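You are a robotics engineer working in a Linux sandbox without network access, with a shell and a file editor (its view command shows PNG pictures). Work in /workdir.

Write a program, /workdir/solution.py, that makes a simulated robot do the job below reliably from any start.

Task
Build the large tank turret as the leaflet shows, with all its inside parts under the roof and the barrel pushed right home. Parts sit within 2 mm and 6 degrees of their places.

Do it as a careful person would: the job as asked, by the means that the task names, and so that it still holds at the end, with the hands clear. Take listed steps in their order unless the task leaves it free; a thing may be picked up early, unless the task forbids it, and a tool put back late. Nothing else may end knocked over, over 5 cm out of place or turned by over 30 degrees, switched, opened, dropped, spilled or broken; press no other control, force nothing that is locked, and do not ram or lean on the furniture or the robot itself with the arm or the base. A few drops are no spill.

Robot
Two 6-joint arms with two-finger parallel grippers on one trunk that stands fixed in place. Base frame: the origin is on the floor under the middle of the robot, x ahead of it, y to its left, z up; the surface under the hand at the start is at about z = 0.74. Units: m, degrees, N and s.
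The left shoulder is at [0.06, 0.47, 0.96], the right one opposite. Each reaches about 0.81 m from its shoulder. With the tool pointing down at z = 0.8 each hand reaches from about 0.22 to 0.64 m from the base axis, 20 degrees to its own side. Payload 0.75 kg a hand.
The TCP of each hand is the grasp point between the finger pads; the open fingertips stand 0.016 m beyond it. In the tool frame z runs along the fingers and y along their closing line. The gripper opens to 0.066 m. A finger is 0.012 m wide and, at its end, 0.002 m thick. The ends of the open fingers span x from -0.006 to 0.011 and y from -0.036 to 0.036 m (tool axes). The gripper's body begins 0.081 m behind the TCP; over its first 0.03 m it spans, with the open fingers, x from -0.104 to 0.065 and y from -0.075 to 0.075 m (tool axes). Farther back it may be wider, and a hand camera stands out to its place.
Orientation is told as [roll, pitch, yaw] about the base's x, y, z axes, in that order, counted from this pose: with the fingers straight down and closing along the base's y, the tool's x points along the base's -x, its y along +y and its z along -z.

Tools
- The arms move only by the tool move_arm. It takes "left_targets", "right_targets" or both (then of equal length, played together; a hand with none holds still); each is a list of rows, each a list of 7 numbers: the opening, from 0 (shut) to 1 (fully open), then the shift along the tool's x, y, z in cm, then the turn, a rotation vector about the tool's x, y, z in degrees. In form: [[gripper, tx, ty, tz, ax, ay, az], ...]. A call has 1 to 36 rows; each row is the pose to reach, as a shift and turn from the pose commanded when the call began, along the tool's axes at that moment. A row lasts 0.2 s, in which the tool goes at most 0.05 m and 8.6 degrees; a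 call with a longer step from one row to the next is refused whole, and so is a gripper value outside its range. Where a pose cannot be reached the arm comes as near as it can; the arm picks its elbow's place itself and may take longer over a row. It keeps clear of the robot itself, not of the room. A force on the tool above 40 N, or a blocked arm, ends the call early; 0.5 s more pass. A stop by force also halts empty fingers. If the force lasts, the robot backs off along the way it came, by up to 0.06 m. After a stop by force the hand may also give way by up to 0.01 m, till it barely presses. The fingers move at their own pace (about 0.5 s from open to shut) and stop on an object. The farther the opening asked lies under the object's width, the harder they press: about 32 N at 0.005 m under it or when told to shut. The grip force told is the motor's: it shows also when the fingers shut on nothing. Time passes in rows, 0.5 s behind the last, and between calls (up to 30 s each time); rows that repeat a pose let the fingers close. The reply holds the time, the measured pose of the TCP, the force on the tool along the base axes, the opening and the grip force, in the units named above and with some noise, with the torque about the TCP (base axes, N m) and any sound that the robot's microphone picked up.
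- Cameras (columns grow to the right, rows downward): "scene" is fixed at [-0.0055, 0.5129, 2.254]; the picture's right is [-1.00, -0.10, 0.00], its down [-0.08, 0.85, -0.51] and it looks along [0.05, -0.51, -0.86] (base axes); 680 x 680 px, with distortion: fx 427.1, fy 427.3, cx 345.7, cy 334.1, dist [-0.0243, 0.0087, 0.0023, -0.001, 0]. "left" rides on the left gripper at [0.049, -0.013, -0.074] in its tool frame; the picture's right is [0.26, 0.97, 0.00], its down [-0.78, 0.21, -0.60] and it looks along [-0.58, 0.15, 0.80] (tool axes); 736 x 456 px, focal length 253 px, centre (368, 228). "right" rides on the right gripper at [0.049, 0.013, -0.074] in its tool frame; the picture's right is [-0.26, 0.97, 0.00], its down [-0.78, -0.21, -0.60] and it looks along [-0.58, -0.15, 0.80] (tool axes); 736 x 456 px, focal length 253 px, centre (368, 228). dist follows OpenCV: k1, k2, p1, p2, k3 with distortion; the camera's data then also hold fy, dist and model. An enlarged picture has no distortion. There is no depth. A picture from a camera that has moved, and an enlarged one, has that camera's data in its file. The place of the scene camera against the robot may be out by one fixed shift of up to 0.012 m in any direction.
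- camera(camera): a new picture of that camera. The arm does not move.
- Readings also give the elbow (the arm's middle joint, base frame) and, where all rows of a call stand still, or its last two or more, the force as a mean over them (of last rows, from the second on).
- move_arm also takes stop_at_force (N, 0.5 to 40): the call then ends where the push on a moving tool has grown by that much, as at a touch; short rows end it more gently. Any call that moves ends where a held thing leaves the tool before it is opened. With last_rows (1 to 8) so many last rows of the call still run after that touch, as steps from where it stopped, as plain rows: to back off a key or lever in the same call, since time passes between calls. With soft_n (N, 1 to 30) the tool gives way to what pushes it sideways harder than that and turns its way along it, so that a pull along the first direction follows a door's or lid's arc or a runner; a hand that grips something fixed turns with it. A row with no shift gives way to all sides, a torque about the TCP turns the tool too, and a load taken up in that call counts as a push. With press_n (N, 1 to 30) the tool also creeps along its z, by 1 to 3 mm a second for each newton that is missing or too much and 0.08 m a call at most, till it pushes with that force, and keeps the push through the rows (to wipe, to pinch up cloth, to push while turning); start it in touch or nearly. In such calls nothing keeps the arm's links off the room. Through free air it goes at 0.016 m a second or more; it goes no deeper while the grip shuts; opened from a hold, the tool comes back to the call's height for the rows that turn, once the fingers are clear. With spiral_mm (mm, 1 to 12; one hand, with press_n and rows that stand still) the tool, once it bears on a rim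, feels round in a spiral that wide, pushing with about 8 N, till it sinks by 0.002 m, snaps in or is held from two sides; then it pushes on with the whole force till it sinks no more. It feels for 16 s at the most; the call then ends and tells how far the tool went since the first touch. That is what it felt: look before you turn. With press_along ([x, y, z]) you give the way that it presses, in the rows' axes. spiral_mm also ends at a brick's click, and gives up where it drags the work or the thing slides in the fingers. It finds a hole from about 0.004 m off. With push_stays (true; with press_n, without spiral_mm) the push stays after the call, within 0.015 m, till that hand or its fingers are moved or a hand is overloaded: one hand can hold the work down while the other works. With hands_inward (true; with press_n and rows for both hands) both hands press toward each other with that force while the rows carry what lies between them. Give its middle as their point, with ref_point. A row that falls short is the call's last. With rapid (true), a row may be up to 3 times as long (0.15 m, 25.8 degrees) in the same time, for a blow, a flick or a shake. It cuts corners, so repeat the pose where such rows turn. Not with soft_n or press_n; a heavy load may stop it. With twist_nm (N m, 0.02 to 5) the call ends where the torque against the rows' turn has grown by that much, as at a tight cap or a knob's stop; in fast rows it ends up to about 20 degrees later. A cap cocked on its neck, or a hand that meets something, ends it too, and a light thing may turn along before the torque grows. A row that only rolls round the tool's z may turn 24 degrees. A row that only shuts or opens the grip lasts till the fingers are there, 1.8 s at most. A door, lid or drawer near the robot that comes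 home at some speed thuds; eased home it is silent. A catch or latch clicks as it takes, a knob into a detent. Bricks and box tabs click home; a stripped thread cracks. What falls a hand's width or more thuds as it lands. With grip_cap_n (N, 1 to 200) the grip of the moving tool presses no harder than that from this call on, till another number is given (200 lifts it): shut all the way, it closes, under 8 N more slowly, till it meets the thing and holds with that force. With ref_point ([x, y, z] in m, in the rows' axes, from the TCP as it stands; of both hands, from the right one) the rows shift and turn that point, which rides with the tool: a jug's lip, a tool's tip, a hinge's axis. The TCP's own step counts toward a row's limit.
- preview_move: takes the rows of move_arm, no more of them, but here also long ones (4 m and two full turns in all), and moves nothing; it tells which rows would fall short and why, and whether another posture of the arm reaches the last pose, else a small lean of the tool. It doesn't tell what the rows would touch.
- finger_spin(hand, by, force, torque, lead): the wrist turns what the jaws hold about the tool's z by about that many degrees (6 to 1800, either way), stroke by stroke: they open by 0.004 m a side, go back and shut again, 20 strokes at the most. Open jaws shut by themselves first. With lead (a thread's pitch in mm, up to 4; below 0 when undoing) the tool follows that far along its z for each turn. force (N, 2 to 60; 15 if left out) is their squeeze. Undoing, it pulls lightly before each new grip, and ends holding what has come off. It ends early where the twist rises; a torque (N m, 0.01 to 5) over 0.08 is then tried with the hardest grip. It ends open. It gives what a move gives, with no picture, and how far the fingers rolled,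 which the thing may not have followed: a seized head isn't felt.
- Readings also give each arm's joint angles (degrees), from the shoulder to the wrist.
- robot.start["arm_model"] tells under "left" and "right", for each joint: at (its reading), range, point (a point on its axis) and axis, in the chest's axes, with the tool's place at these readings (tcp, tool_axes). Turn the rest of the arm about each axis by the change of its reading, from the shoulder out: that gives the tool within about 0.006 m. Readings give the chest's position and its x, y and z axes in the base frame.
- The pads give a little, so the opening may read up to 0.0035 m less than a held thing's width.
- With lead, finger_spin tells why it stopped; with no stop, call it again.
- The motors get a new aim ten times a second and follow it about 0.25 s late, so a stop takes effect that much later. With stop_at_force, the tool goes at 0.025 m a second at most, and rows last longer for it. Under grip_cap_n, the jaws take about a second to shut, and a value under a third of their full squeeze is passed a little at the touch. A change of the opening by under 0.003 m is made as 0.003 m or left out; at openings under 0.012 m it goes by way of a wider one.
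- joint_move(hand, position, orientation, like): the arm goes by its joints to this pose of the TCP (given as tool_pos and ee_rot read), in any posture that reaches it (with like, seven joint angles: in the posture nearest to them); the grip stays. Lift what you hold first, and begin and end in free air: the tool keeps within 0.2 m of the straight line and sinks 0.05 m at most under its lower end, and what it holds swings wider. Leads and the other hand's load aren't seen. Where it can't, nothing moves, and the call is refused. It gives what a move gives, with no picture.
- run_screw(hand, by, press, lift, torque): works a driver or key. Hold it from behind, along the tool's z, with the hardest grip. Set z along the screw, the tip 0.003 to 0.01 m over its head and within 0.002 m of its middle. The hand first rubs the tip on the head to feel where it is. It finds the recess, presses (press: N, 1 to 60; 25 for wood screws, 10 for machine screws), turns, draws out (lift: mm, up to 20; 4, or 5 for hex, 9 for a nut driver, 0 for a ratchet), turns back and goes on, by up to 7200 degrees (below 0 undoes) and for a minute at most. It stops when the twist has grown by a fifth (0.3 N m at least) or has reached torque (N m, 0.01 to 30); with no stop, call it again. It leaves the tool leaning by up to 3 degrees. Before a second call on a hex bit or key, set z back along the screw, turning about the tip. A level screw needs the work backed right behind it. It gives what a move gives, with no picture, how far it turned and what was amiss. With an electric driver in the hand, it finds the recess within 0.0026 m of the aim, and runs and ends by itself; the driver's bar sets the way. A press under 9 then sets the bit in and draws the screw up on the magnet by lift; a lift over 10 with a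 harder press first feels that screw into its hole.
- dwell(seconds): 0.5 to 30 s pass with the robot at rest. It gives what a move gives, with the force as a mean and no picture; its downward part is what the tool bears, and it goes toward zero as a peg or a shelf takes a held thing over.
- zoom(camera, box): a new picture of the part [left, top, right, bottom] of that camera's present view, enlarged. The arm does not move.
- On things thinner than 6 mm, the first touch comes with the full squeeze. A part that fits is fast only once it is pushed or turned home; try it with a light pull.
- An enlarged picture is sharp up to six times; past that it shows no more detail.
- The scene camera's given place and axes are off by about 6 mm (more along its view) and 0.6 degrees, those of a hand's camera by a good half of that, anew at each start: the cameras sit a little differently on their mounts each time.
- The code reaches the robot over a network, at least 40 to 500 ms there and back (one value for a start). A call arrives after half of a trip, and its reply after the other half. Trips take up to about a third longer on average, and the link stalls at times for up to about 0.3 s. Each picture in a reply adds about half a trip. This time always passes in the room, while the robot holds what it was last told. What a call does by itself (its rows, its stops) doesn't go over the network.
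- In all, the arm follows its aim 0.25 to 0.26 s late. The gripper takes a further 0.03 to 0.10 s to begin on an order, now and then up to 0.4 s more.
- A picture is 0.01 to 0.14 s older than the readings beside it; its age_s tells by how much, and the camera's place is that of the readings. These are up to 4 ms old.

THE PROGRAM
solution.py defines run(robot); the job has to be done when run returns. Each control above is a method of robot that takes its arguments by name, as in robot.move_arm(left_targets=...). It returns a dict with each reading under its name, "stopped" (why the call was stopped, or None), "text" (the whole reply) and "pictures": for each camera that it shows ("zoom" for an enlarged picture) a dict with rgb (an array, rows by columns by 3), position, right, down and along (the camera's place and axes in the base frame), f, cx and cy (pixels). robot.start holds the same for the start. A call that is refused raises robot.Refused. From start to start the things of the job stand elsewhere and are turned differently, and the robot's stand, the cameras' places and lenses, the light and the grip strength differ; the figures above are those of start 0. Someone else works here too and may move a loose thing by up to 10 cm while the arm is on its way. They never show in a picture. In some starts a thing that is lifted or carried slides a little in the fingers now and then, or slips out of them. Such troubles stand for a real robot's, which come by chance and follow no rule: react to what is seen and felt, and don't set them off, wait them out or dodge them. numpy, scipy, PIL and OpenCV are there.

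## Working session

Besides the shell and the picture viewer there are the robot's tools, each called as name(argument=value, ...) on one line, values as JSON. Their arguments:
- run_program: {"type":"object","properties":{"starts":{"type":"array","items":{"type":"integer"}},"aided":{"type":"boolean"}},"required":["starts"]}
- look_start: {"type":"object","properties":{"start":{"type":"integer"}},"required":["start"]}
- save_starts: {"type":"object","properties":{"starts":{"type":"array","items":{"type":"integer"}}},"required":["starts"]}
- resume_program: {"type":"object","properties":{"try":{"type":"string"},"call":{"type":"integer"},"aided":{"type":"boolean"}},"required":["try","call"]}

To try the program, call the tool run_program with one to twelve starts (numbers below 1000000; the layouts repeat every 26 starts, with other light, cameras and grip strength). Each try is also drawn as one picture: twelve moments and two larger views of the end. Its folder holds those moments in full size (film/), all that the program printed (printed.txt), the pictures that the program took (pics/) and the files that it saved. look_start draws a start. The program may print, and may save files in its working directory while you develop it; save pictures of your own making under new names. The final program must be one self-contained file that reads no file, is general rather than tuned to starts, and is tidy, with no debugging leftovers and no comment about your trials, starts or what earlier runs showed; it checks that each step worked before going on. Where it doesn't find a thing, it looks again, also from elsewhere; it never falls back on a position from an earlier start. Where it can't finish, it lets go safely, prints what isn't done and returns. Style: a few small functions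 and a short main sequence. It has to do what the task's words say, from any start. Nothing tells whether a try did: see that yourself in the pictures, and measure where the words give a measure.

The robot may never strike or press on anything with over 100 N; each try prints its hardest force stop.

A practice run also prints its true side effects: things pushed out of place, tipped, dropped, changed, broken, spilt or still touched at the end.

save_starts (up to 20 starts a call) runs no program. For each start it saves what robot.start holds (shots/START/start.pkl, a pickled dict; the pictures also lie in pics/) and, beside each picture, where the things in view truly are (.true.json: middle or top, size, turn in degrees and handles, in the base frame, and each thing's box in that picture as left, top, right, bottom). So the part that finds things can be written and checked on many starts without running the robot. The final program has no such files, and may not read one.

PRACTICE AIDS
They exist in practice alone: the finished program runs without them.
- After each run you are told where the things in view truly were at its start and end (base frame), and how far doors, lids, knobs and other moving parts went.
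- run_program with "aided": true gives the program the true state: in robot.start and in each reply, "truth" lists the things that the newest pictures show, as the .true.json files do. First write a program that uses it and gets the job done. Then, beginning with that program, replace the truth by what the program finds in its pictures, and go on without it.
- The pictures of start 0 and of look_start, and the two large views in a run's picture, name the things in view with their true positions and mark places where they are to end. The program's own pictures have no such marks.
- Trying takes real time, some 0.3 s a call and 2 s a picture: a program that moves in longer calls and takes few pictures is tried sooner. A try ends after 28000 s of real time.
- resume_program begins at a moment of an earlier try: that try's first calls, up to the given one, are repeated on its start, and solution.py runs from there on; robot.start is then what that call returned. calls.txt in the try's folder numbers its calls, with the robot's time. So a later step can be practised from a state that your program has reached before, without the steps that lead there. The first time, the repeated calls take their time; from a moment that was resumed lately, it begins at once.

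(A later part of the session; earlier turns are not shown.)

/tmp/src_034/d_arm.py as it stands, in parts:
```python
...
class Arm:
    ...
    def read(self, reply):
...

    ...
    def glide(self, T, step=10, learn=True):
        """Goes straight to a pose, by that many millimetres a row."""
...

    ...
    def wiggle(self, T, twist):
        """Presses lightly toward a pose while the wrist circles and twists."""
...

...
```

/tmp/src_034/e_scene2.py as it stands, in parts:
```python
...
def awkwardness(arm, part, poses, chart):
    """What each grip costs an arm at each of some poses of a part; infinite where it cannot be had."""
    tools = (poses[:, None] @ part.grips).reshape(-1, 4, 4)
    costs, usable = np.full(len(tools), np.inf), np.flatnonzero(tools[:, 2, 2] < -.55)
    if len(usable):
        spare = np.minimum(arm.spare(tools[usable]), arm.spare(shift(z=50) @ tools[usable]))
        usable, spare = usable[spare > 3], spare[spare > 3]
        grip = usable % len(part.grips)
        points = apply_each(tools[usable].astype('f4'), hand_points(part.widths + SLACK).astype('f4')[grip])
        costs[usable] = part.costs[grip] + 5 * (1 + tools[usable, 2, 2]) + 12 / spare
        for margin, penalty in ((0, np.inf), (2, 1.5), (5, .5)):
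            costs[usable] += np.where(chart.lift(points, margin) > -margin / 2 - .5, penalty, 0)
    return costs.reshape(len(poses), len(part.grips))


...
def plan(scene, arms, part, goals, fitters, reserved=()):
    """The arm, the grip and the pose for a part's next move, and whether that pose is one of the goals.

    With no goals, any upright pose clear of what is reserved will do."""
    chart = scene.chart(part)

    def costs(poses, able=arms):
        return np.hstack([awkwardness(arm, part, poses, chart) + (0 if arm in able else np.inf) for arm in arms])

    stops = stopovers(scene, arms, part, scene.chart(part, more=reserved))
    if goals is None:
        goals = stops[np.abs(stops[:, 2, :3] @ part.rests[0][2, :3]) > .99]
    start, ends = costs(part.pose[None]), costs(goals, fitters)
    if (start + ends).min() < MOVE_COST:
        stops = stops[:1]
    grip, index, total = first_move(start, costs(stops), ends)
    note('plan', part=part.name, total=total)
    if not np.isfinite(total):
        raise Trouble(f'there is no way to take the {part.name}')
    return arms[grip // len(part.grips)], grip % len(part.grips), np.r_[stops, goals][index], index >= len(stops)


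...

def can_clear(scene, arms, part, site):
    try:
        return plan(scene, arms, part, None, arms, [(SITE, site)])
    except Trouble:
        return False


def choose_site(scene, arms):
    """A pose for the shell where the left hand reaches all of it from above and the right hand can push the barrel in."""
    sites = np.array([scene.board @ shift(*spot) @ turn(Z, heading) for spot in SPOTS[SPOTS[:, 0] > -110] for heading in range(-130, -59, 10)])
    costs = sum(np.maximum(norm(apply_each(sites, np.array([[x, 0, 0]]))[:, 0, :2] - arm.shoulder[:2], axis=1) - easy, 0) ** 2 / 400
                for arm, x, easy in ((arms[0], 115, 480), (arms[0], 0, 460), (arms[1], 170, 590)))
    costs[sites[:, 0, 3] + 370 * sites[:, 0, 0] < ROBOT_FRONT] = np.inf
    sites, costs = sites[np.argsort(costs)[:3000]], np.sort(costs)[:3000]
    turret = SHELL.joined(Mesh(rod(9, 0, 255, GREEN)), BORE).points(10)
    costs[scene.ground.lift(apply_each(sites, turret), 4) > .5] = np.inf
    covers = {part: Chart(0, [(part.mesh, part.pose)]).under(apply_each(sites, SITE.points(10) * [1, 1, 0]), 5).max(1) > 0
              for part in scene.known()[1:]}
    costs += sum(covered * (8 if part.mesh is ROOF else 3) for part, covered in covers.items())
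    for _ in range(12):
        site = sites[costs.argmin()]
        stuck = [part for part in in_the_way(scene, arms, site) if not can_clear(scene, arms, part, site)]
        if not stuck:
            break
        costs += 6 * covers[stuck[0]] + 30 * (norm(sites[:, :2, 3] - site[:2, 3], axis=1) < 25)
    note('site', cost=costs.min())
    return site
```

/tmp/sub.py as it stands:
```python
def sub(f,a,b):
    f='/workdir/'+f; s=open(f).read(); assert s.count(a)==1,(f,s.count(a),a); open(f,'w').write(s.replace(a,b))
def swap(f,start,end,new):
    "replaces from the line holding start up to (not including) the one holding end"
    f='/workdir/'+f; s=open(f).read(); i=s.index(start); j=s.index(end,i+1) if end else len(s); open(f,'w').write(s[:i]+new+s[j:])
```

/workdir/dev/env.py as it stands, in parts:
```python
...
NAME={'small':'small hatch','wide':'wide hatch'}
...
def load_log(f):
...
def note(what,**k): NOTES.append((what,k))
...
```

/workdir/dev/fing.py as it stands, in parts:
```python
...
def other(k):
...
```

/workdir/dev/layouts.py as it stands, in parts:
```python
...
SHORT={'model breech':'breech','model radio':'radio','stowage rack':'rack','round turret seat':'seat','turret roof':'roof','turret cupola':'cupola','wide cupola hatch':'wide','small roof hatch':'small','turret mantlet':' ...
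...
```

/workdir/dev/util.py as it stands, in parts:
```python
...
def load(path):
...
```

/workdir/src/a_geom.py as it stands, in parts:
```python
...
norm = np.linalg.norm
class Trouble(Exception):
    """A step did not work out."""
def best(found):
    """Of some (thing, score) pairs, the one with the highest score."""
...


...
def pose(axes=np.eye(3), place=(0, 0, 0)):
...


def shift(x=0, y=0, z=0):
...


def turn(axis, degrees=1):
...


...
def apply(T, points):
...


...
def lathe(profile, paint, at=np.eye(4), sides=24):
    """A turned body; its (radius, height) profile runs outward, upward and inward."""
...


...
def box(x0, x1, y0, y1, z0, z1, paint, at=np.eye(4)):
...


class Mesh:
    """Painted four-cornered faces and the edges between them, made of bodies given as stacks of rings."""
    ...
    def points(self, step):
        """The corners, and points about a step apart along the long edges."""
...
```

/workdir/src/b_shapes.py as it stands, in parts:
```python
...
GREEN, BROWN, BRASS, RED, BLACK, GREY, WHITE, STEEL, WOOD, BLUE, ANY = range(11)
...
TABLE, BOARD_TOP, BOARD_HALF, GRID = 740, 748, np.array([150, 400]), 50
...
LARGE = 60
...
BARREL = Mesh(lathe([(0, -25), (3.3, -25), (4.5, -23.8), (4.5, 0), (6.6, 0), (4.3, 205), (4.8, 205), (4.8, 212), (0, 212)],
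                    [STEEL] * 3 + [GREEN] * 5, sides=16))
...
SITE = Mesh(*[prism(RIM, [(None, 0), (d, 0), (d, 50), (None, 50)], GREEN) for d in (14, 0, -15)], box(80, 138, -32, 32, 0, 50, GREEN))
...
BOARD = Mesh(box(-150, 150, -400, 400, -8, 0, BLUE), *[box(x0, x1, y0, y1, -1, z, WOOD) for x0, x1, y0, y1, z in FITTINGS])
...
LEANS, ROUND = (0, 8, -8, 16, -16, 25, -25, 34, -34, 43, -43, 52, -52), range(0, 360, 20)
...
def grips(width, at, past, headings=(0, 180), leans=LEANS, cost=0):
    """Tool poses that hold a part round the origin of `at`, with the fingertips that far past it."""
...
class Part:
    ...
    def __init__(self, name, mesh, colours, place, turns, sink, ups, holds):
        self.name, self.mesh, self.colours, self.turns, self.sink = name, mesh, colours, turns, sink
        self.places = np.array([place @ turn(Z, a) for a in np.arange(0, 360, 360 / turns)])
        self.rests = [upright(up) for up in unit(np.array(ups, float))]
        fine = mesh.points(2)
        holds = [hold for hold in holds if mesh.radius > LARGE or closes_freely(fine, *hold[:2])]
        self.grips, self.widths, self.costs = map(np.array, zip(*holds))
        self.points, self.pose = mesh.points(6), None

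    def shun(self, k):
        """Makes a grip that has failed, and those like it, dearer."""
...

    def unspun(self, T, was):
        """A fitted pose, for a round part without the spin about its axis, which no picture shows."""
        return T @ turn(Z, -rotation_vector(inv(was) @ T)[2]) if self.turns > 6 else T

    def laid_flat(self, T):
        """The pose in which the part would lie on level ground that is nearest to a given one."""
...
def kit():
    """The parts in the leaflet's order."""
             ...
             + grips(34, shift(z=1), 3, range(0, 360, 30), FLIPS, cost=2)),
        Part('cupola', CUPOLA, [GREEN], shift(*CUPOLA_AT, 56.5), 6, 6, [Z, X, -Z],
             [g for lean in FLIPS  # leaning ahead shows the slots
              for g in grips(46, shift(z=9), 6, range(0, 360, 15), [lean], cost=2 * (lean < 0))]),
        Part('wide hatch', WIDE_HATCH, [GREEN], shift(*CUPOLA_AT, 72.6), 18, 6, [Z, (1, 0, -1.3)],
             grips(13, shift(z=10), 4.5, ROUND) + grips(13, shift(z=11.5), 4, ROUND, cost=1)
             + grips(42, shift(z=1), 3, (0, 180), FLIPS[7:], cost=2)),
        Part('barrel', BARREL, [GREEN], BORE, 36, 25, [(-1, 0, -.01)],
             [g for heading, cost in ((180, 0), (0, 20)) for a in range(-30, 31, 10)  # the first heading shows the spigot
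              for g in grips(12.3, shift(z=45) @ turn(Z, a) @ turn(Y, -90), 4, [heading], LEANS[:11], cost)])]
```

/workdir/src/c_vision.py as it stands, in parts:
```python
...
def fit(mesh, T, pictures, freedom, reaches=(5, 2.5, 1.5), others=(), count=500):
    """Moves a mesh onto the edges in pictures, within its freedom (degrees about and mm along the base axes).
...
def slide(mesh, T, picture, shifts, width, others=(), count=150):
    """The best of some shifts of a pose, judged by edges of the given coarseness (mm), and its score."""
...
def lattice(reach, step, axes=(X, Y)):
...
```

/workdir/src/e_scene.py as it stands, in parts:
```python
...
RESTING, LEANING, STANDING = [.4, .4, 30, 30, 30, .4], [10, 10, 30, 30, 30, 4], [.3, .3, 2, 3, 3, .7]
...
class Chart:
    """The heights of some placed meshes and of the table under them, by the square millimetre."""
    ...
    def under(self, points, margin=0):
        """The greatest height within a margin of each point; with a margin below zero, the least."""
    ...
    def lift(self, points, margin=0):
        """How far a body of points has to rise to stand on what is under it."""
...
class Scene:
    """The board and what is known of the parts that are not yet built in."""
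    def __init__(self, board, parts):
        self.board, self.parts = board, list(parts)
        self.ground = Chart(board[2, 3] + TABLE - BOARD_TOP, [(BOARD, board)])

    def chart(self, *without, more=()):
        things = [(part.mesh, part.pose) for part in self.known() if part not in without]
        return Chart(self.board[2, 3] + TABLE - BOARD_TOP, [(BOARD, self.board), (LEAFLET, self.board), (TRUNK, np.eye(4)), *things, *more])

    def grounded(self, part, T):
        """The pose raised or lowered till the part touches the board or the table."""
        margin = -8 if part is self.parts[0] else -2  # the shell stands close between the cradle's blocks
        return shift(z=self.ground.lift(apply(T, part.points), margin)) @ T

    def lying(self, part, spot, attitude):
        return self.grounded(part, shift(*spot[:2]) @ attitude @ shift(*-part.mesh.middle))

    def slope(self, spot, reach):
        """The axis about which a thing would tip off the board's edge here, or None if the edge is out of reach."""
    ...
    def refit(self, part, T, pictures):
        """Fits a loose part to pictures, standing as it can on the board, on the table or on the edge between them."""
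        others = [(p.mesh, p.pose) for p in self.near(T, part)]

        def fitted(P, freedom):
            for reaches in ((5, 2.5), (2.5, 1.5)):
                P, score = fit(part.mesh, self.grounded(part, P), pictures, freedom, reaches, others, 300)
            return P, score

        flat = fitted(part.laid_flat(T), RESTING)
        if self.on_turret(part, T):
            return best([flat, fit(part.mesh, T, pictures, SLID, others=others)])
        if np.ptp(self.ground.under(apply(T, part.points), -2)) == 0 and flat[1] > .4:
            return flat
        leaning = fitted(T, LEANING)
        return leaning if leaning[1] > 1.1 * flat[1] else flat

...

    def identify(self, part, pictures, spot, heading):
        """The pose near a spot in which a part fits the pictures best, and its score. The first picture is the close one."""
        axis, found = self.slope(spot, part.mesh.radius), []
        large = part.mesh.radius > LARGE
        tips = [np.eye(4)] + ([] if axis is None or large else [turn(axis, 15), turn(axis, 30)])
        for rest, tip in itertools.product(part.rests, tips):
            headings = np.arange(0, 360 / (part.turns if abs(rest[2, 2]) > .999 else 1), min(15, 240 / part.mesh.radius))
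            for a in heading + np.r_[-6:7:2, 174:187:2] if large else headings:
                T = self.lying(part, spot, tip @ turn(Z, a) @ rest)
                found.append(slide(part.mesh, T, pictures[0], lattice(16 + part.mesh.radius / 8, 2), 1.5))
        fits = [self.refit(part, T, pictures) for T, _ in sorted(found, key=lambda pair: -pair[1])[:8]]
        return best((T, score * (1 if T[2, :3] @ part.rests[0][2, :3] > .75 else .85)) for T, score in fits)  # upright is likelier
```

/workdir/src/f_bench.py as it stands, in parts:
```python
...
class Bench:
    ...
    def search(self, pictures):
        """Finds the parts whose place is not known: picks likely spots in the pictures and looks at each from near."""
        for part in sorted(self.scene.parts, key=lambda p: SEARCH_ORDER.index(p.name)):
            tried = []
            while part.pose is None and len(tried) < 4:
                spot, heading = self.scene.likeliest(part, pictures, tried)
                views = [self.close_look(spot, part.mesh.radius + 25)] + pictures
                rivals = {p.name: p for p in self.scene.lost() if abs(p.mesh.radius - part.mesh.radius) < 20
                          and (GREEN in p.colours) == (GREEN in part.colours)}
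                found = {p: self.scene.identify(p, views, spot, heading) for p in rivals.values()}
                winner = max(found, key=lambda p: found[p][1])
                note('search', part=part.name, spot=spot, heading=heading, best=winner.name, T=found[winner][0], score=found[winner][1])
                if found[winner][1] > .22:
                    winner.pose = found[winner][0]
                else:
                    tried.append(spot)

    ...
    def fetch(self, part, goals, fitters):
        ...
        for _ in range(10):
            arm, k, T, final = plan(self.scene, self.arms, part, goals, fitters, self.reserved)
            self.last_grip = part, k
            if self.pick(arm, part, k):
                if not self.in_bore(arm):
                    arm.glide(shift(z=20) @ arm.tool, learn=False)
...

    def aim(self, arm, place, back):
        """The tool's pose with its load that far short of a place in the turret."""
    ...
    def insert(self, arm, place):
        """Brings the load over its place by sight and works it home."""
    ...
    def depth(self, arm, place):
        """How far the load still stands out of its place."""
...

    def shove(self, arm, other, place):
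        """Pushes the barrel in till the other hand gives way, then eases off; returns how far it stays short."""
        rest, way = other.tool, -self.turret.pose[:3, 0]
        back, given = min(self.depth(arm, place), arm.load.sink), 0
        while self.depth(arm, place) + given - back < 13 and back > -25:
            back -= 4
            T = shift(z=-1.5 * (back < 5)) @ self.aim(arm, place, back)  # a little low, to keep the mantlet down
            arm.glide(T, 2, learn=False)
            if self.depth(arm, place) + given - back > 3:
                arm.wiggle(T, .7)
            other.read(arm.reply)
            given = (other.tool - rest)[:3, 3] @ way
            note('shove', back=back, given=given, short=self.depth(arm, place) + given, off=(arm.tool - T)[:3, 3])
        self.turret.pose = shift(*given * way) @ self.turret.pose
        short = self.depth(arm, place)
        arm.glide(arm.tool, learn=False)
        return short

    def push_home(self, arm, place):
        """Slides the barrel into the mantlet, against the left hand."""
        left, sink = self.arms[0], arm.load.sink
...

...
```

```bash
cd /workdir/dev; cat > t_scores.py <<'EOF'
"scores of the searches, right and wrong"
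from env import *
K={p.name:p for p in kit()}; R={}; 
for f in sys.argv[1:]:
    L=pickle.load(open(f+'/log.pkl','rb')); i=-1; truth=[]
    for w,k in L['log']:
        if w=='picture': i+=1
        if w=='truth': truth=[(NAME.get(SHORT.get(x['name']),SHORT.get(x['name'],x['name'])),x) for x in (k['things'] if isinstance(k,dict) else k)]
        if w=='search':
            n=k['best']; c=apply(k['T'],K[n].mesh.middle); t=[(c-1000*np.array(x['centre']),x) for m,x in truth if m==n and 'centre' in x]
            d,x=min(t,key=lambda t:norm(t[0])) if t else (np.full(3,99),None)
            ok=norm(d[:2])<11 and abs(d[2])<4
            R.setdefault(n,[]).append((round(k['score'],2),ok))
            if not ok and k['score']>.15: print(f[-11:],i,k['part'],'>',n,round(k['score'],2),d.round())
for n,v in R.items(): print(n,'right',sorted(float(s) for s,ok in v if ok)[:6],'median',np.median([s for s,ok in v if ok]),'wrong',sorted(float(s) for s,ok in v if not ok)[-4:])
EOF
python3 t_scores.py ../runs/03[3456]_start*; cat > /tmp/t.py <<'EOF'
import sys; sys.path.insert(0,'/workdir/dev')
from env import *
arms,pics,notes,B=load_log('/workdir/runs/036_start40'); parts=kit(); S=Scene(B,parts); rack=parts[1]
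for w,k,i in notes:
    if w=='search' and i in(24,25): 
        print(k['spot'],k['heading'],S.identify(rack,[pics[i]]+pics[:14],k['spot'],k['heading'])[1])
        T=[k for w,k,j in notes if w=='pick' and j==33][0]['T']; print(apply(T,rack.mesh.middle),S.refit(rack,T,[pics[i]]+pics[:14])[1],S.refit(rack,T,[pics[i]])[1], slide(rack.mesh,T,pics[i],lattice(2,2),1.5)[1])
EOF
python3 /tmp/t.py
```

```text
033_start22 25 radio > radio 0.19 [ 341. -199.   -3.]
/033_start3 19 wide hatch > wide hatch 0.65 [10.  5.  1.]
034_start20 19 mantlet > mantlet 0.26 [-4. -6.  9.]
034_start22 25 radio > radio 0.17 [ 341. -199.   -3.]
034_start23 14 roof > roof 0.49 [-10.  10.   0.]
034_start23 21 breech > breech 0.63 [-10.   7.   0.]
/034_start3 18 cupola > cupola 0.44 [11.  4.  0.]
036_start29 17 cupola > mantlet 0.5 [11.  8.  0.]
036_start29 18 cupola > wide hatch 0.65 [11.  4. -0.]
036_start29 20 small hatch > small hatch 0.41 [11.  6. -0.]
036_start40 24 rack > radio 0.29 [-104.   19.   -5.]
036_start46 19 mantlet > mantlet 0.25 [-5. -6. 13.]
036_start49 14 roof > roof 0.47 [-10.  10.  -0.]
036_start49 15 shell > shell 0.46 [-4. 10. -0.]
036_start49 21 breech > breech 0.61 [-10.   8.  -0.]
036_start49 55 radio > radio 0.52 [-6.  9.  0.]
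roof right [0.37, 0.4, 0.41, 0.41, 0.42, 0.42] median 0.46 wrong [0.47, 0.49]
shell right [0.2, 0.34, 0.34, 0.38, 0.39, 0.39] median 0.44 wrong [0.06, 0.06, 0.06, 0.46]
barrel right [0.52, 0.55, 0.6, 0.62, 0.62, 0.63] median 0.71 wrong []
wide hatch right [0.53, 0.54, 0.54, 0.54, 0.54, 0.55] median 0.63 wrong [0.65, 0.65]
cupola right [0.31, 0.37, 0.38, 0.38, 0.39, 0.39] median 0.44 wrong [0.44]
mantlet right [0.39, 0.4, 0.42, 0.43, 0.44, 0.44] median 0.53 wrong [0.25, 0.26, 0.5]
small hatch right [0.41, 0.46, 0.47, 0.48, 0.49, 0.5] median 0.57 wrong [0.41]
breech right [0.35, 0.36, 0.37, 0.55, 0.55, 0.55] median 0.59 wrong [0.61, 0.63]
seat right [0.32, 0.35, 0.35, 0.35, 0.35, 0.37] median 0.46 wrong []
rack right [0.23, 0.23, 0.25, 0.28, 0.31, 0.32] median 0.4 wrong []
radio right [0.51, 0.52, 0.52, 0.53, 0.53, 0.53] median 0.61 wrong [0.17, 0.19, 0.29, 0.52]
[439.27 219.15 760.36] 58.271654674806506 0.2625821922640716
[438.15 218.13 763.53] 0.39139596451727465 0.46178424653346484 0.3419939527115764
[455.32 209.23 760.36] 145.67913668701627 0.2688262456129108
[438.15 218.13 763.53] 0.3640178076002683 0.4304090453575879 0.3276088506271298
```

```bash
cd /workdir; cat > /tmp/e7.py <<'EOF'
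import sys; sys.path.insert(0,'/tmp')
from sub import *
sub('src/e_scene.py',"""        self.ground = Chart(board[2, 3] + TABLE - BOARD_TOP, [(BOARD, board)])
""","""        self.table = board[2, 3] + TABLE - BOARD_TOP
        self.ground, self.fittings = (Chart(self.table, [(mesh, board)]) for mesh in (Mesh(BOARD.bodies[0]), BOARD))
""")
sub('src/e_scene.py',"return Chart(self.board[2, 3] + TABLE - BOARD_TOP, [(BOARD","return Chart(self.table, [(BOARD")
swap('src/e_scene.py',"    def grounded(","    def lying(",'''    def grounded(self, part, T):
        """The pose raised or lowered till the part touches the board or the table; the barrel may lie on its rests."""
        ground = self.fittings if part.mesh is BARREL else self.ground
        return shift(z=ground.lift(apply(T, part.points), -2)) @ T

''')
sub('src/e_scene.py',"if np.ptp(self.ground.under(apply(T, part.points), -2)) == 0","if np.ptp(self.fittings.under(apply(T, part.points), -2)) == 0")
sub('src/e_scene2.py',"scene.ground.lift(","scene.fittings.lift(")
swap('src/e_scene.py',"    def identify(",None,'''    def identify(self, part, pictures, spot, heading):
        """The pose near a spot in which a part fits the pictures best, and its score. The first picture is the close one."""
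        axis, large, found = self.slope(spot, part.mesh.radius), part.mesh.radius > LARGE, []
        tips = [np.eye(4)] + ([] if axis is None or large else [turn(axis, 15), turn(axis, 30)])
        for k, rest in enumerate(part.rests):
            headings = np.arange(0, 360 / (part.turns if abs(rest[2, 2]) > .999 else 1), min(15, 240 / part.mesh.radius))
            if large:
                headings = heading + np.r_[-6:7:2, 174:187:2]
            shifts = lattice(16 + part.mesh.radius / 8, 2)
            rough = [slide(part.mesh, self.lying(part, spot, tip @ turn(Z, a) @ rest), pictures[0], shifts, 1.5)
                     for tip in tips for a in headings]
            for T, _ in sorted(rough, key=lambda pair: -pair[1])[:2 if k else 6]:
                found.append(self.refit(part, T, pictures))
        return best((T, score * (1 if part.is_upright(T, .75) else .85)) for T, score in found)  # upright is likelier
''')
sub('src/b_shapes.py',"    def unspun(",'''    def is_upright(self, T, cosine):
        return T[..., 2, :3] @ self.rests[0][2, :3] > cosine

    def unspun(''')
sub('src/e_scene2.py',"goals = stops[np.abs(stops[:, 2, :3] @ part.rests[0][2, :3]) > .99]","goals = stops[part.is_upright(stops, .99)]")
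sub('src/b_shapes.py',"        self.points, self.pose = mesh.points(6), None\n","        self.points, self.pose = mesh.points(6), None\n        self.leeway = 0  # how far the fingers may seem to overlap other things; it grows when no grip is left\n")
sub('src/e_scene2.py',"for margin, penalty in ((0, np.inf), (2, 1.5), (5, .5)):","for margin, penalty in ((-part.leeway, np.inf), (0, 8), (2, 1.5), (5, .5)):")
sub('src/e_scene2.py',"""    if not np.isfinite(total):
        raise Trouble(f'there is no way to take the {part.name}')
    return arms""","""    if np.isfinite(total):
        return arms""")
sub('src/e_scene2.py',"and whether that pose is one of the goals.\n\n    With no goals, any upright pose clear of what is reserved will do.","and whether that pose is a goal; None if there is no way.\n\n    With no goals, any upright pose clear of what is reserved will do.")
swap('src/e_scene2.py',"def can_clear(","def choose_site","")
sub('src/e_scene2.py',"if not can_clear(scene, arms, part, site)]","if not plan(scene, arms, part, None, arms, [(SITE, site)])]")
sub('src/f_bench.py',"""            arm, k, T, final = plan(self.scene, self.arms, part, goals, fitters, self.reserved)
            self.last_grip = part, k
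""","""            move = plan(self.scene, self.arms, part, goals, fitters, self.reserved)
            if not move:
                part.pose, part.leeway = None, part.leeway + 1
                raise Trouble(f'there seems to be no way to take the {part.name}')
            arm, k, T, final = move
            self.last_grip = part, k
""")
sub('src/f_bench.py',"if found[winner][1] > .22:","if found[winner][1] > max(.34 - .04 * self.rounds, .22):")
swap('src/b_shapes.py',"             [g for heading, cost in ((180, 0), (0, 20))",None,'''             [g for z, heading, cost in ((45, 180, 0), (58, 180, 3), (90, 180, 20), (45, 0, 20))  # heading 180 shows the spigot
              for a in range(-30, 31, 10)
              for g in grips(13.2 - z / 50, shift(z=z) @ turn(Z, a) @ turn(Y, -90), 4, [heading], LEANS[:11], cost)])]
''')
EOF
python3 /tmp/e7.py; cd dev; python3 t_err.py ../runs/036_start42 80 83;  python3 t_err.py ../runs/036_start43 75 79; python3 t_err.py ../runs/034_start17 92 95; PX=375 python3 multi.py 40 036_42:81,82 036_43:76,77,78 034_17:92,93,94
```

```text
check 80 roof l [449.7 202.  802.8] err [ 2.7  0.  -1.2] tilt 0.2 yaw -122 (0, -121.0) 0.45 lean 35
   plan 10.1
pick 81 small hatch r [ 407.9 -415.7  756.4] err [-1.1 -1.7 -0.6] tilt 0.0 yaw 57 (0, 57.0) 0.78 lean 16
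   gripped 0.0 5 [0.4 0.9 0.2]
   plan 10.1
pick 82 small hatch r [ 392.3 -425.1  760. ] err [-67.7 -55.1   3. ] tilt 142.5 yaw 150 (0, 57.0) 0.03 lean 16
check 75 roof l [387.6 221.2 805.6] err [-0.4  3.2  1.6] tilt 0.4 yaw -109 (0, -110.0) 0.45 lean 35
   plan 7.9
pick 76 small hatch r [ 328.4 -256.8  749.6] err [ 3.4  1.2 -4.4] tilt 26.3 yaw 121 (25, -59.0) 0.71 lean 17
   gripped 32.5 18 [ 1.1 -0.5 -0.3]
   plan 7.9
pick 77 small hatch r [ 327.4 -259.2  749.2] err [ 3.4  0.8 -3.8] tilt 24.7 yaw 119 (23, -61.0) 0.72 lean 16
   gripped 32.5 18 [-0.7 -0.3 -0.4]
   plan 12.7
pick 78 small hatch r [ 326.  -262.1  750. ] err [ 2.  -0.1 -3. ] tilt 25.2 yaw 118 (23, -62.0) 0.7 lean 29
   gripped 4.0 5 [ 2.3  3.2 -1.3]
sight 79 small hatch r [ 327.6 -258.   770.9] err [ 1.6  0.  -2.1] tilt 26.0 yaw 120 (27, -62.0) 0.62 lean 29
pick 92 small hatch r [ 326.8 -258.1  751.8] err [ 0.8 -0.1 -2.2] tilt 30.1 yaw 127 (27, -52.0) 0.69 lean 17
   gripped 26.0 18.6 [-0.7  1.2 -1.9]
   plan 12.9
pick 93 small hatch r [ 319.6 -261.   751.7] err [-0.4 -1.   1.7] tilt 0.5 yaw 128 (4, -54.0) 0.57 lean 29
   plan 8.8
pick 94 small hatch r [ 319.7 -259.2  750.1] err [-0.3  0.8  0.1] tilt 5.1 yaw 126 (4, -54.0) 0.61 lean 8
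   gripped 3.8 5.0 [-0.3 -0.1 -0.5]
sight 95 small hatch r [ 319.7 -259.   770.3] err [-0.3  1.  -0.7] tilt 5.3 yaw 125 (5, -54.0) 0.51 lean 7
```

View /workdir/pics/sheet.png

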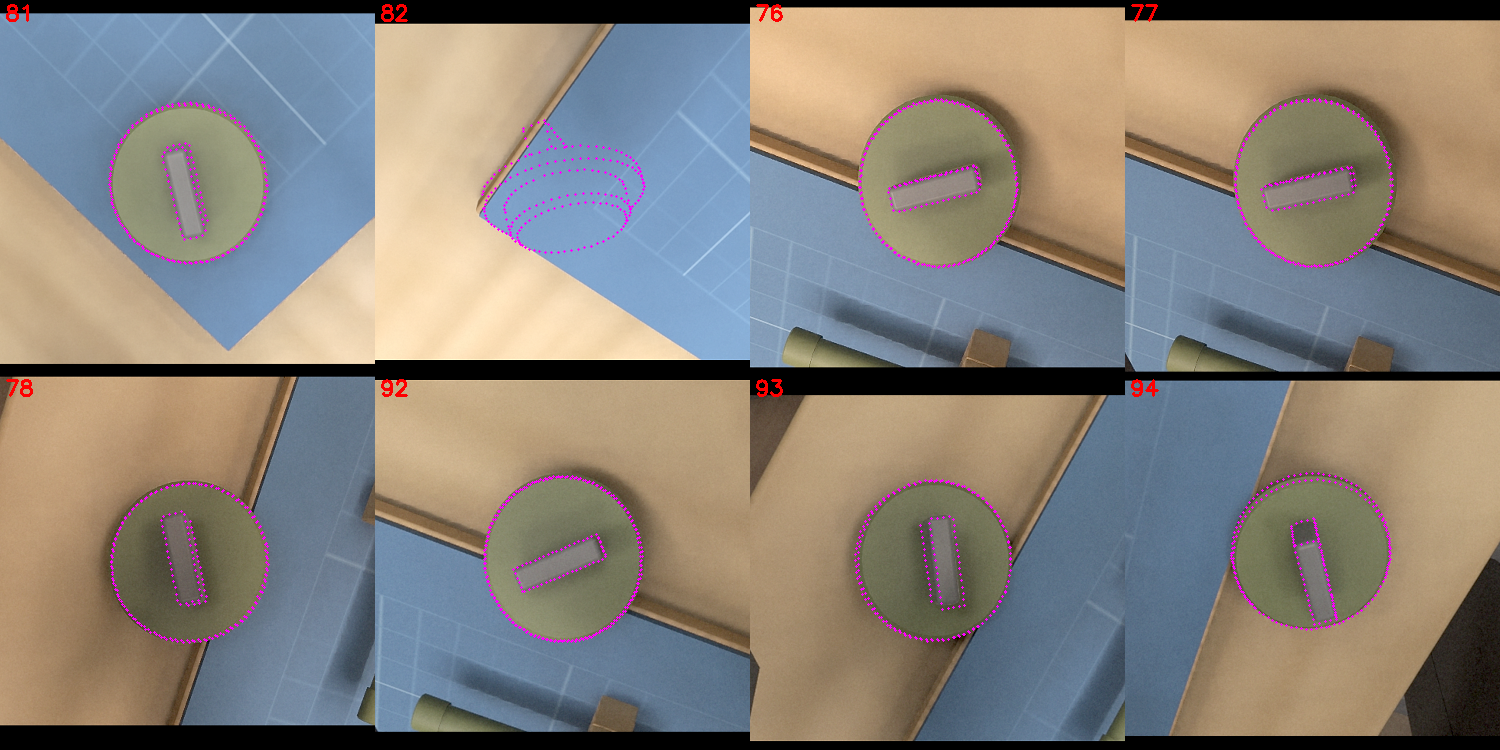

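```bash
cd /workdir/dev; cat > t_lean.py <<'EOF'
"height errors of leaning parts under variants of the fit"
from env import *
K={p.name:p for p in kit()}; R={}
OLD=Mesh(lathe([(0, -6), (11.8, -6), (13, -4.7), (13, 0), (17, 0), (17, 2), (16, 3), (0, 3)], [GREY] * 3 + [GREEN] * 4), box(-9, 9, -2.4, 2.4, 3, 12.6, GREY))
for f in sys.argv[1:]:
    arms,pics,notes,B=load_log(f); S=Scene(B,kit())
    for w,k,i in notes:
        if w!='pick' or k['score']<.3 or k['part'] in('barrel','shell'): continue
        part=K[k['part']]; p=pics[i]; c=apply(k['T'],part.mesh.middle)
        t=[x for m,x in p.truth or [] if m==part.name and 'centre' in x]
        if not t: continue
        x=min(t,key=lambda x:norm(1000*np.array(x['centre'])-c)); t=1000*np.array(x['centre'])
        if np.ptp(S.ground.under(apply(k['T'],part.points),0))==0 or not 2<x['tilt']<80 or (part.name=='mantlet' and x['tilt']==16): continue
        out=f"{f[-7:]} {i:3} {part.name:11} tilt {x['tilt']:2}"
        for v,(mesh,margin,zs) in enumerate([(part.mesh,-2,(4,4)),(part.mesh,-2,(4,.6)),(part.mesh,0,(4,.6)),(part.mesh,0,(4,1,.4)),(part.mesh,-1,(4,1,.4))]):
            P=k['was']
            for reaches,z in zip(((5,2.5),(2.5,1.5),(2.5,1.5)),zs):
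                P=shift(z=S.ground.lift(apply(P,part.points),margin))@P
                P,s=fit(mesh,P,[p],[10,10,30,30,30,z],reaches,(),300)
            e=(apply(P,part.mesh.middle)-t)[2]; R.setdefault(v,[]).append(e); out+=f" | {e:4.1f} t{np.degrees(np.arccos(P[2,2])):2.0f} {s:.2f}"
        print(out)
for v,e in R.items(): print(v,np.mean(e).round(1),np.std(e).round(1),np.abs(e).max().round(1))
EOF
python3 t_lean.py ../runs/03[456]_start*
```

```text
start12  78 small hatch tilt 32 |  0.3 t33 0.75 |  0.1 t33 0.75 |  0.6 t33 0.75 |  1.1 t33 0.75 |  0.3 t33 0.75
start16  97 wide hatch  tilt 24 |  0.3 t24 0.67 | -0.1 t24 0.67 | -0.1 t24 0.67 | -0.2 t24 0.66 | -0.2 t24 0.66
start17  91 small hatch tilt 25 | -4.4 t27 0.72 | -0.1 t25 0.64 |  0.0 t25 0.64 | -0.0 t25 0.65 | -0.0 t25 0.65
start17  92 small hatch tilt 27 | -4.0 t29 0.73 |  0.1 t27 0.64 |  1.0 t23 0.64 |  0.2 t27 0.65 |  0.2 t27 0.65
start17  93 small hatch tilt  4 |  5.4 t30 0.11 |  5.0 t30 0.11 |  6.0 t31 0.10 |  6.4 t29 0.10 |  5.1 t27 0.11
start17  94 small hatch tilt  4 | -0.6 t 6 0.67 |  1.0 t 7 0.67 |  1.0 t 8 0.67 |  1.3 t 8 0.67 |  1.3 t 8 0.67
start18  37 radio       tilt 21 | -0.1 t21 0.74 |  0.0 t21 0.74 |  0.0 t21 0.74 |  0.1 t21 0.74 |  0.1 t21 0.74
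start18  74 small hatch tilt  5 | -1.6 t 5 0.69 | -0.6 t 6 0.69 | -0.5 t 6 0.68 | -0.3 t 7 0.69 | -0.3 t 7 0.69
start20  37 radio       tilt 17 | -0.2 t18 0.74 | -0.5 t18 0.74 | -0.5 t18 0.74 | -0.5 t18 0.74 | -0.5 t18 0.74
start20  76 small hatch tilt 28 | -4.0 t30 0.66 | -1.1 t28 0.61 | -0.1 t28 0.60 | -0.7 t28 0.61 | -0.7 t28 0.60
start23  29 radio       tilt 19 |  2.2 t18 0.79 |  1.1 t18 0.78 |  1.1 t18 0.78 |  1.0 t18 0.78 |  1.0 t18 0.78
start23  74 small hatch tilt 27 | -3.5 t29 0.67 | -0.3 t27 0.65 |  0.1 t27 0.65 | -0.3 t27 0.66 | -0.3 t27 0.65
start24  88 cupola      tilt 14 | -0.8 t21 0.37 |  0.2 t20 0.35 |  0.2 t20 0.34 |  0.7 t20 0.33 |  0.7 t18 0.33
_start3  26 rack        tilt 13 |  0.0 t14 0.52 |  0.5 t14 0.51 |  0.5 t14 0.51 |  0.8 t14 0.51 |  0.8 t14 0.51
_start5  83 small hatch tilt 24 | -4.1 t26 0.66 | -2.4 t25 0.63 | -1.8 t25 0.60 | -1.4 t24 0.58 | -2.0 t25 0.62
start27  87 small hatch tilt 26 | -3.0 t26 0.62 | -1.3 t26 0.59 | -1.2 t26 0.59 | -0.9 t26 0.57 | -0.9 t26 0.57
start28  52 breech      tilt 13 |  0.6 t12 0.76 |  0.8 t12 0.77 |  0.9 t12 0.77 |  0.9 t12 0.75 |  0.9 t12 0.75
start28  71 small hatch tilt 32 | -3.1 t34 0.65 |  0.2 t25 0.57 |  0.6 t21 0.61 |  1.2 t19 0.59 |  0.4 t23 0.57
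start33  69 roof        tilt  5 | -0.4 t 5 0.45 |  2.4 t 4 0.40 |  2.9 t 4 0.38 |  3.2 t 3 0.39 |  2.8 t 2 0.40
start35  32 rack        tilt 10 | -1.6 t13 0.46 | -0.4 t11 0.44 | -0.4 t11 0.44 |  0.0 t12 0.40 |  0.1 t12 0.41
start45  26 rack        tilt 24 | -1.0 t28 0.50 | -0.2 t26 0.47 | -0.2 t26 0.47 |  0.1 t26 0.46 |  0.1 t26 0.46
start45  88 roof        tilt  5 |  1.4 t 5 0.45 |  3.1 t 6 0.34 |  3.1 t 6 0.34 |  2.9 t 4 0.37 |  2.9 t 4 0.37
start45 101 cupola      tilt 19 |  0.7 t19 0.51 |  0.5 t19 0.50 |  0.5 t19 0.50 |  0.4 t19 0.50 |  0.4 t19 0.50
start47  68 small hatch tilt 28 | -2.1 t29 0.70 | -0.6 t29 0.67 |  0.0 t29 0.66 | -0.3 t29 0.66 | -0.3 t29 0.66
start29  26 rack        tilt 13 | -0.1 t13 0.55 |  0.1 t13 0.55 |  0.1 t13 0.55 |  0.1 t13 0.55 |  0.1 t13 0.55
start31  83 small hatch tilt 24 | -3.8 t26 0.67 | -1.5 t24 0.64 | -0.8 t24 0.66 | -1.5 t24 0.64 | -1.4 t24 0.64
start36  90 small hatch tilt 26 | -2.6 t26 0.70 | -1.7 t27 0.68 | -1.1 t27 0.67 | -1.2 t27 0.68 | -1.5 t27 0.68
start37  77 small hatch tilt  4 | -2.9 t 6 0.61 | -1.5 t 6 0.61 | -1.5 t 6 0.61 | -1.1 t 7 0.60 | -1.1 t 7 0.60
start37  87 cupola      tilt 16 | -0.9 t15 0.46 | -1.0 t15 0.46 | -0.9 t15 0.46 | -0.9 t15 0.46 | -1.1 t15 0.46
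start38  77 small hatch tilt 33 | -2.1 t35 0.67 |  0.2 t34 0.62 |  1.0 t33 0.57 |  1.3 t33 0.57 |  0.3 t33 0.62
start42 114 wide hatch  tilt 24 |  0.7 t24 0.76 | -0.1 t24 0.74 | -0.1 t24 0.74 | -0.4 t24 0.74 | -0.4 t24 0.73
start43  76 small hatch tilt 25 | -4.4 t26 0.71 |  0.1 t25 0.64 |  0.4 t24 0.63 |  0.3 t24 0.64 |  0.3 t24 0.64
start43  77 small hatch tilt 23 | -3.8 t25 0.72 |  1.2 t21 0.61 |  1.2 t21 0.61 |  1.1 t23 0.63 |  1.1 t23 0.63
start43  78 small hatch tilt 23 | -3.0 t25 0.70 |  0.7 t25 0.58 |  0.7 t25 0.58 |  1.2 t25 0.55 |  1.2 t25 0.55
start44  55 radio       tilt 21 |  0.2 t21 0.73 |  0.3 t21 0.73 |  0.3 t21 0.73 |  0.3 t21 0.73 |  0.3 t21 0.73
start44  92 small hatch tilt  4 | -2.7 t 6 0.61 | -0.7 t 7 0.60 | -0.7 t 7 0.59 | -0.1 t 9 0.59 | -0.1 t 9 0.59
start46  37 radio       tilt 17 |  0.1 t17 0.78 | -0.3 t18 0.79 | -0.3 t18 0.79 | -0.2 t18 0.79 | -0.2 t18 0.79
start49  29 radio       tilt 19 |  1.2 t18 0.76 |  0.5 t19 0.75 |  0.5 t19 0.75 |  0.5 t19 0.77 |  0.5 t19 0.77
start49  90 small hatch tilt 28 | -4.0 t30 0.65 | -1.0 t27 0.59 | -0.5 t27 0.58 | -0.6 t27 0.58 | -0.9 t27 0.59
0 -1.3 2.2 5.4
1 0.1 1.3 5.0
2 0.3 1.3 6.0
3 0.4 1.4 6.4
4 0.2 1.3 5.1
```

```bash
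cd /workdir; cat > /tmp/e8.py <<'EOF'
import sys; sys.path.insert(0,'/tmp')
from sub import *
sub('src/e_scene.py',"""        def fitted(P, freedom):
            for reaches in ((5, 2.5), (2.5, 1.5)):
""","""        def fitted(P, *freedoms):
            for freedom, reaches in zip(freedoms, ((5, 2.5), (2.5, 1.5))):
""")
sub('src/e_scene.py',"fitted(part.laid_flat(T), RESTING)","fitted(part.laid_flat(T), RESTING, RESTING)")
sub('src/e_scene.py',"fitted(T, LEANING)","fitted(T, LEANING, LEANING[:5] + [part.mesh.radius / 30])")
EOF
python3 /tmp/e8.py; cd dev; cat > t_home.py <<'EOF'
from env import *
for f in sys.argv[1:]:
    L=pickle.load(open(f+'/log.pkl','rb')); sh=[k for w,k in L['log'] if w=='shove']
    if not sh: continue
    k=[k for w,k in L['log'] if w=='truth'][-1]; T={SHORT.get(x['name']):x for x in (k['things'] if isinstance(k,dict) else k)}
    b,m=(1000*np.array(T[n]['centre']) for n in('barrel','mantlet'))
    j=[j for j,(w,k) in enumerate(L['log']) if w=='shove'][-1]; W=[k['wrench'] for w,k in L['log'][:j] if w=='sent' and k['side']=='right'][-1]
    print(f[-7:],round(norm(b-m)-109.3,1),' '.join(f"{k['short']:.1f}" for k in sh[-5:]),'force',round(norm(W[:2]),1),end=' | ')
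EOF
python3 t_home.py ../runs/03[456]_start* | fold -w 210
```

```text
start12 0.5 0.9 -0.4 -0.1 -0.3 -0.7 force 9.8 | start14 0.2 0.7 -0.2 -0.0 0.1 -0.4 force 5.1 | start15 -0.2 0.7 -0.8 -0.5 -0.3 -0.5 force 13.1 | start16 -0.6 0.0 -0.5 -0.4 -0.3 -0.4 force 7.1 | start17 0.0 1.1 
-1.4 -0.7 -0.9 -1.3 force 7.2 | start18 1.0 -1.6 -1.6 -2.1 -2.2 -2.5 force 4.8 | start20 -0.3 2.3 -0.4 -0.5 -0.2 -0.5 force 12.7 | start23 -0.0 0.3 -0.7 -1.0 -1.3 -1.8 force 9.3 | start24 0.3 1.8 0.7 0.6 0.3 0.
4 force 3.4 | _start3 0.3 1.4 1.6 1.8 1.4 1.0 force 6.6 | _start5 -0.2 -0.9 -0.5 -0.3 -0.5 -0.3 force 8.3 | start26 0.4 0.1 -1.0 -0.9 -1.0 -1.0 force 4.8 | start27 0.4 1.1 0.0 -0.4 -0.4 -0.8 force 2.8 | start28
 -0.1 0.2 -0.9 -0.9 -0.9 -1.3 force 5.7 | start30 -0.1 1.5 1.0 0.1 -0.0 0.2 force 12.2 | start32 -0.4 1.4 0.6 0.8 1.1 0.8 force 2.4 | start33 0.7 2.1 0.5 0.7 0.4 0.3 force 12.4 | start34 1.2 1.8 -0.7 -0.8 -0.9 
-1.2 force 1.6 | start35 0.5 0.4 -0.2 -0.3 -0.1 -0.2 force 6.2 | start39 -0.1 0.9 -1.4 -1.5 -1.6 -1.7 force 12.3 | start45 -0.2 0.8 -0.7 -0.7 -0.8 -0.8 force 3.2 | start47 -0.3 0.1 -0.8 -0.6 -0.7 -0.4 force 8.5
 | start48 0.3 5.9 3.8 2.7 1.3 -0.3 force 9.0 | start29 0.3 -0.6 -1.1 -0.8 -1.1 -1.4 force 0.7 | start31 -0.3 -0.7 -1.1 -1.6 -1.4 -1.5 force 15.3 | start36 -0.0 -0.8 -0.5 -0.7 -0.6 -1.0 force 17.2 | start37 0.1
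 -1.2 -1.5 -1.0 -1.1 -1.3 force 9.4 | start38 0.5 -0.8 -1.2 -0.3 -0.3 -0.5 force 2.6 | start42 -0.1 1.4 -0.5 0.1 -0.0 -0.2 force 16.1 | start43 1.2 4.9 4.2 3.0 2.2 0.7 force 6.4 | start44 -0.7 0.4 -0.2 -0.3 -0.
1 -0.2 force 3.7 | start49 0.1 2.5 -0.7 -0.5 -0.5 -0.7 force 5.9 | 
```

```bash
cd /workdir; cat > /tmp/e9.py <<'EOF'
import sys; sys.path.insert(0,'/tmp')
from sub import *
swap('src/f_bench.py',"    def shove(","    def push_home",'''    def shove(self, arm, other, place):
        """Pushes the barrel till it goes no deeper and the other hand gives way; returns how far it stays short."""
        rest, way = other.tool, -self.turret.pose[:3, 0]
        short, given = self.depth(arm, place), 0
        for back in np.arange(min(short, arm.load.sink) - 4, -28, -4):
            T = shift(z=-1.5 * (back < 5)) @ self.aim(arm, place, back)  # a little low, to keep the mantlet down
            arm.glide(T, 2, learn=False)
            if self.depth(arm, place) + given - back > 3:
                arm.wiggle(T, .7)
            other.read(arm.reply)
            given = (other.tool - rest)[:3, 3] @ way
            was, short = short, self.depth(arm, place) + given
            note('shove', back=back, given=given, short=short, off=(arm.tool - T)[:3, 3])
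            if short - back > 13 and was - short < .6:
                break
        self.turret.pose = shift(*given * way) @ self.turret.pose
        arm.glide(arm.tool, learn=False)
        return short

''')
EOF
python3 /tmp/e9.py; cd dev; python3 - <<'EOF'
import pickle,glob,re,collections
C=collections.Counter()
for f in glob.glob('../runs/03[456]_start*/log.pkl'):
    part='shell'
    for w,k in pickle.load(open(f,'rb'))['log']:
        if w=='part': part=k['part']
        if w=='said':
            for l in k['text']:
                if 'joints allow' not in l: C[part,re.sub(r'[-\d.]+','#',l)[:130]]+=1
for k,v in C.most_common(30): print(v,k)
EOF
```

```text
181 ('shell', 'head pan, tilt: [#, #]')
151 ('barrel', 'head pan, tilt: [#, #]')
119 ('seat', 'head pan, tilt: [#, #]')
103 ('mantlet', 'head pan, tilt: [#, #]')
98 ('small hatch', 'head pan, tilt: [#, #]')
82 ('cupola', 'head pan, tilt: [#, #]')
81 ('wide hatch', 'head pan, tilt: [#, #]')
70 ('radio', 'head pan, tilt: [#, #]')
61 ('rack', 'head pan, tilt: [#, #]')
60 ('breech', 'head pan, tilt: [#, #]')
47 ('roof', 'head pan, tilt: [#, #]')
3 ('shell', 'stopped in row # (left hand): the held thing left the tool; the commanded pose is now the measured one')
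2 ('roof', 'stopped in row # (left hand): the held thing left the tool; the commanded pose is now the measured one')
```

```bash
cd /workdir; ls; ls dev src; wc -l src/*.py; cat dev/mk.sh dev/final.sh
```

```text
dev
pics
runs
shots
solution.py
src
start0
dev:
P.pkl
allcams.py
base.py
boardfit.py
cal.pkl
cams.pkl
cams2.pkl
cover.py
env.py
events.py
final.sh
fing.py
judge.py
kin.py
layouts.py
logger.py
mk.sh
mock.py
multi.py
plot.py
report.py
resume.py
shapefit.py
shapes0.py
sheet.py
t_bar.py
t_bar2.py
t_barrel.py
t_body.py
t_cal.py
t_cal2.py
t_cal3.py
t_cam.py
t_check.py
t_cup.py
t_edges.py
t_err.py
t_fing.py
t_flex.py
t_follow.py
t_grid.py
t_home.py
t_lean.py
t_mount.py
t_paint.py
t_paint2.py
t_plan.py
t_prop.py
t_rank.py
t_res.py
t_rigid.py
t_scores.py
t_search.py
t_shape.py
t_show.py
t_sight.py
t_site.py
t_stiff.py
t_tmp.py
t_told.py
t_views.py
util.py
view.py
x_barrel.py
x_build.py
x_ctl.py
x_hard.py
x_ins.py
x_joint.py
x_map.py
x_prev.py
x_search.py
x_survey.py

src:
a_geom.py
b_shapes.py
c_vision.py
d_arm.py
e_scene.py
e_scene2.py
f_bench.py
g_main.py
  145 src/a_geom.py
  189 src/b_shapes.py
  275 src/c_vision.py
  201 src/d_arm.py
  143 src/e_scene.py
  105 src/e_scene2.py
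  408 src/f_bench.py
   14 src/g_main.py
 1480 total
#!/bin/bash
# usage: mk.sh file... : concatenates into solution.py
cd /workdir; cat "$@" > solution.py; python3 -c "import ast;ast.parse(open('solution.py').read())" && wc -l solution.py
#!/bin/bash
# builds the tidy solution.py
cd /workdir; cat src/*.py | grep -v "^ *note(" > solution.py; python3 -c "import solution" && wc -l solution.py; rm -rf __pycache__; grep -n "note(" solution.py
```

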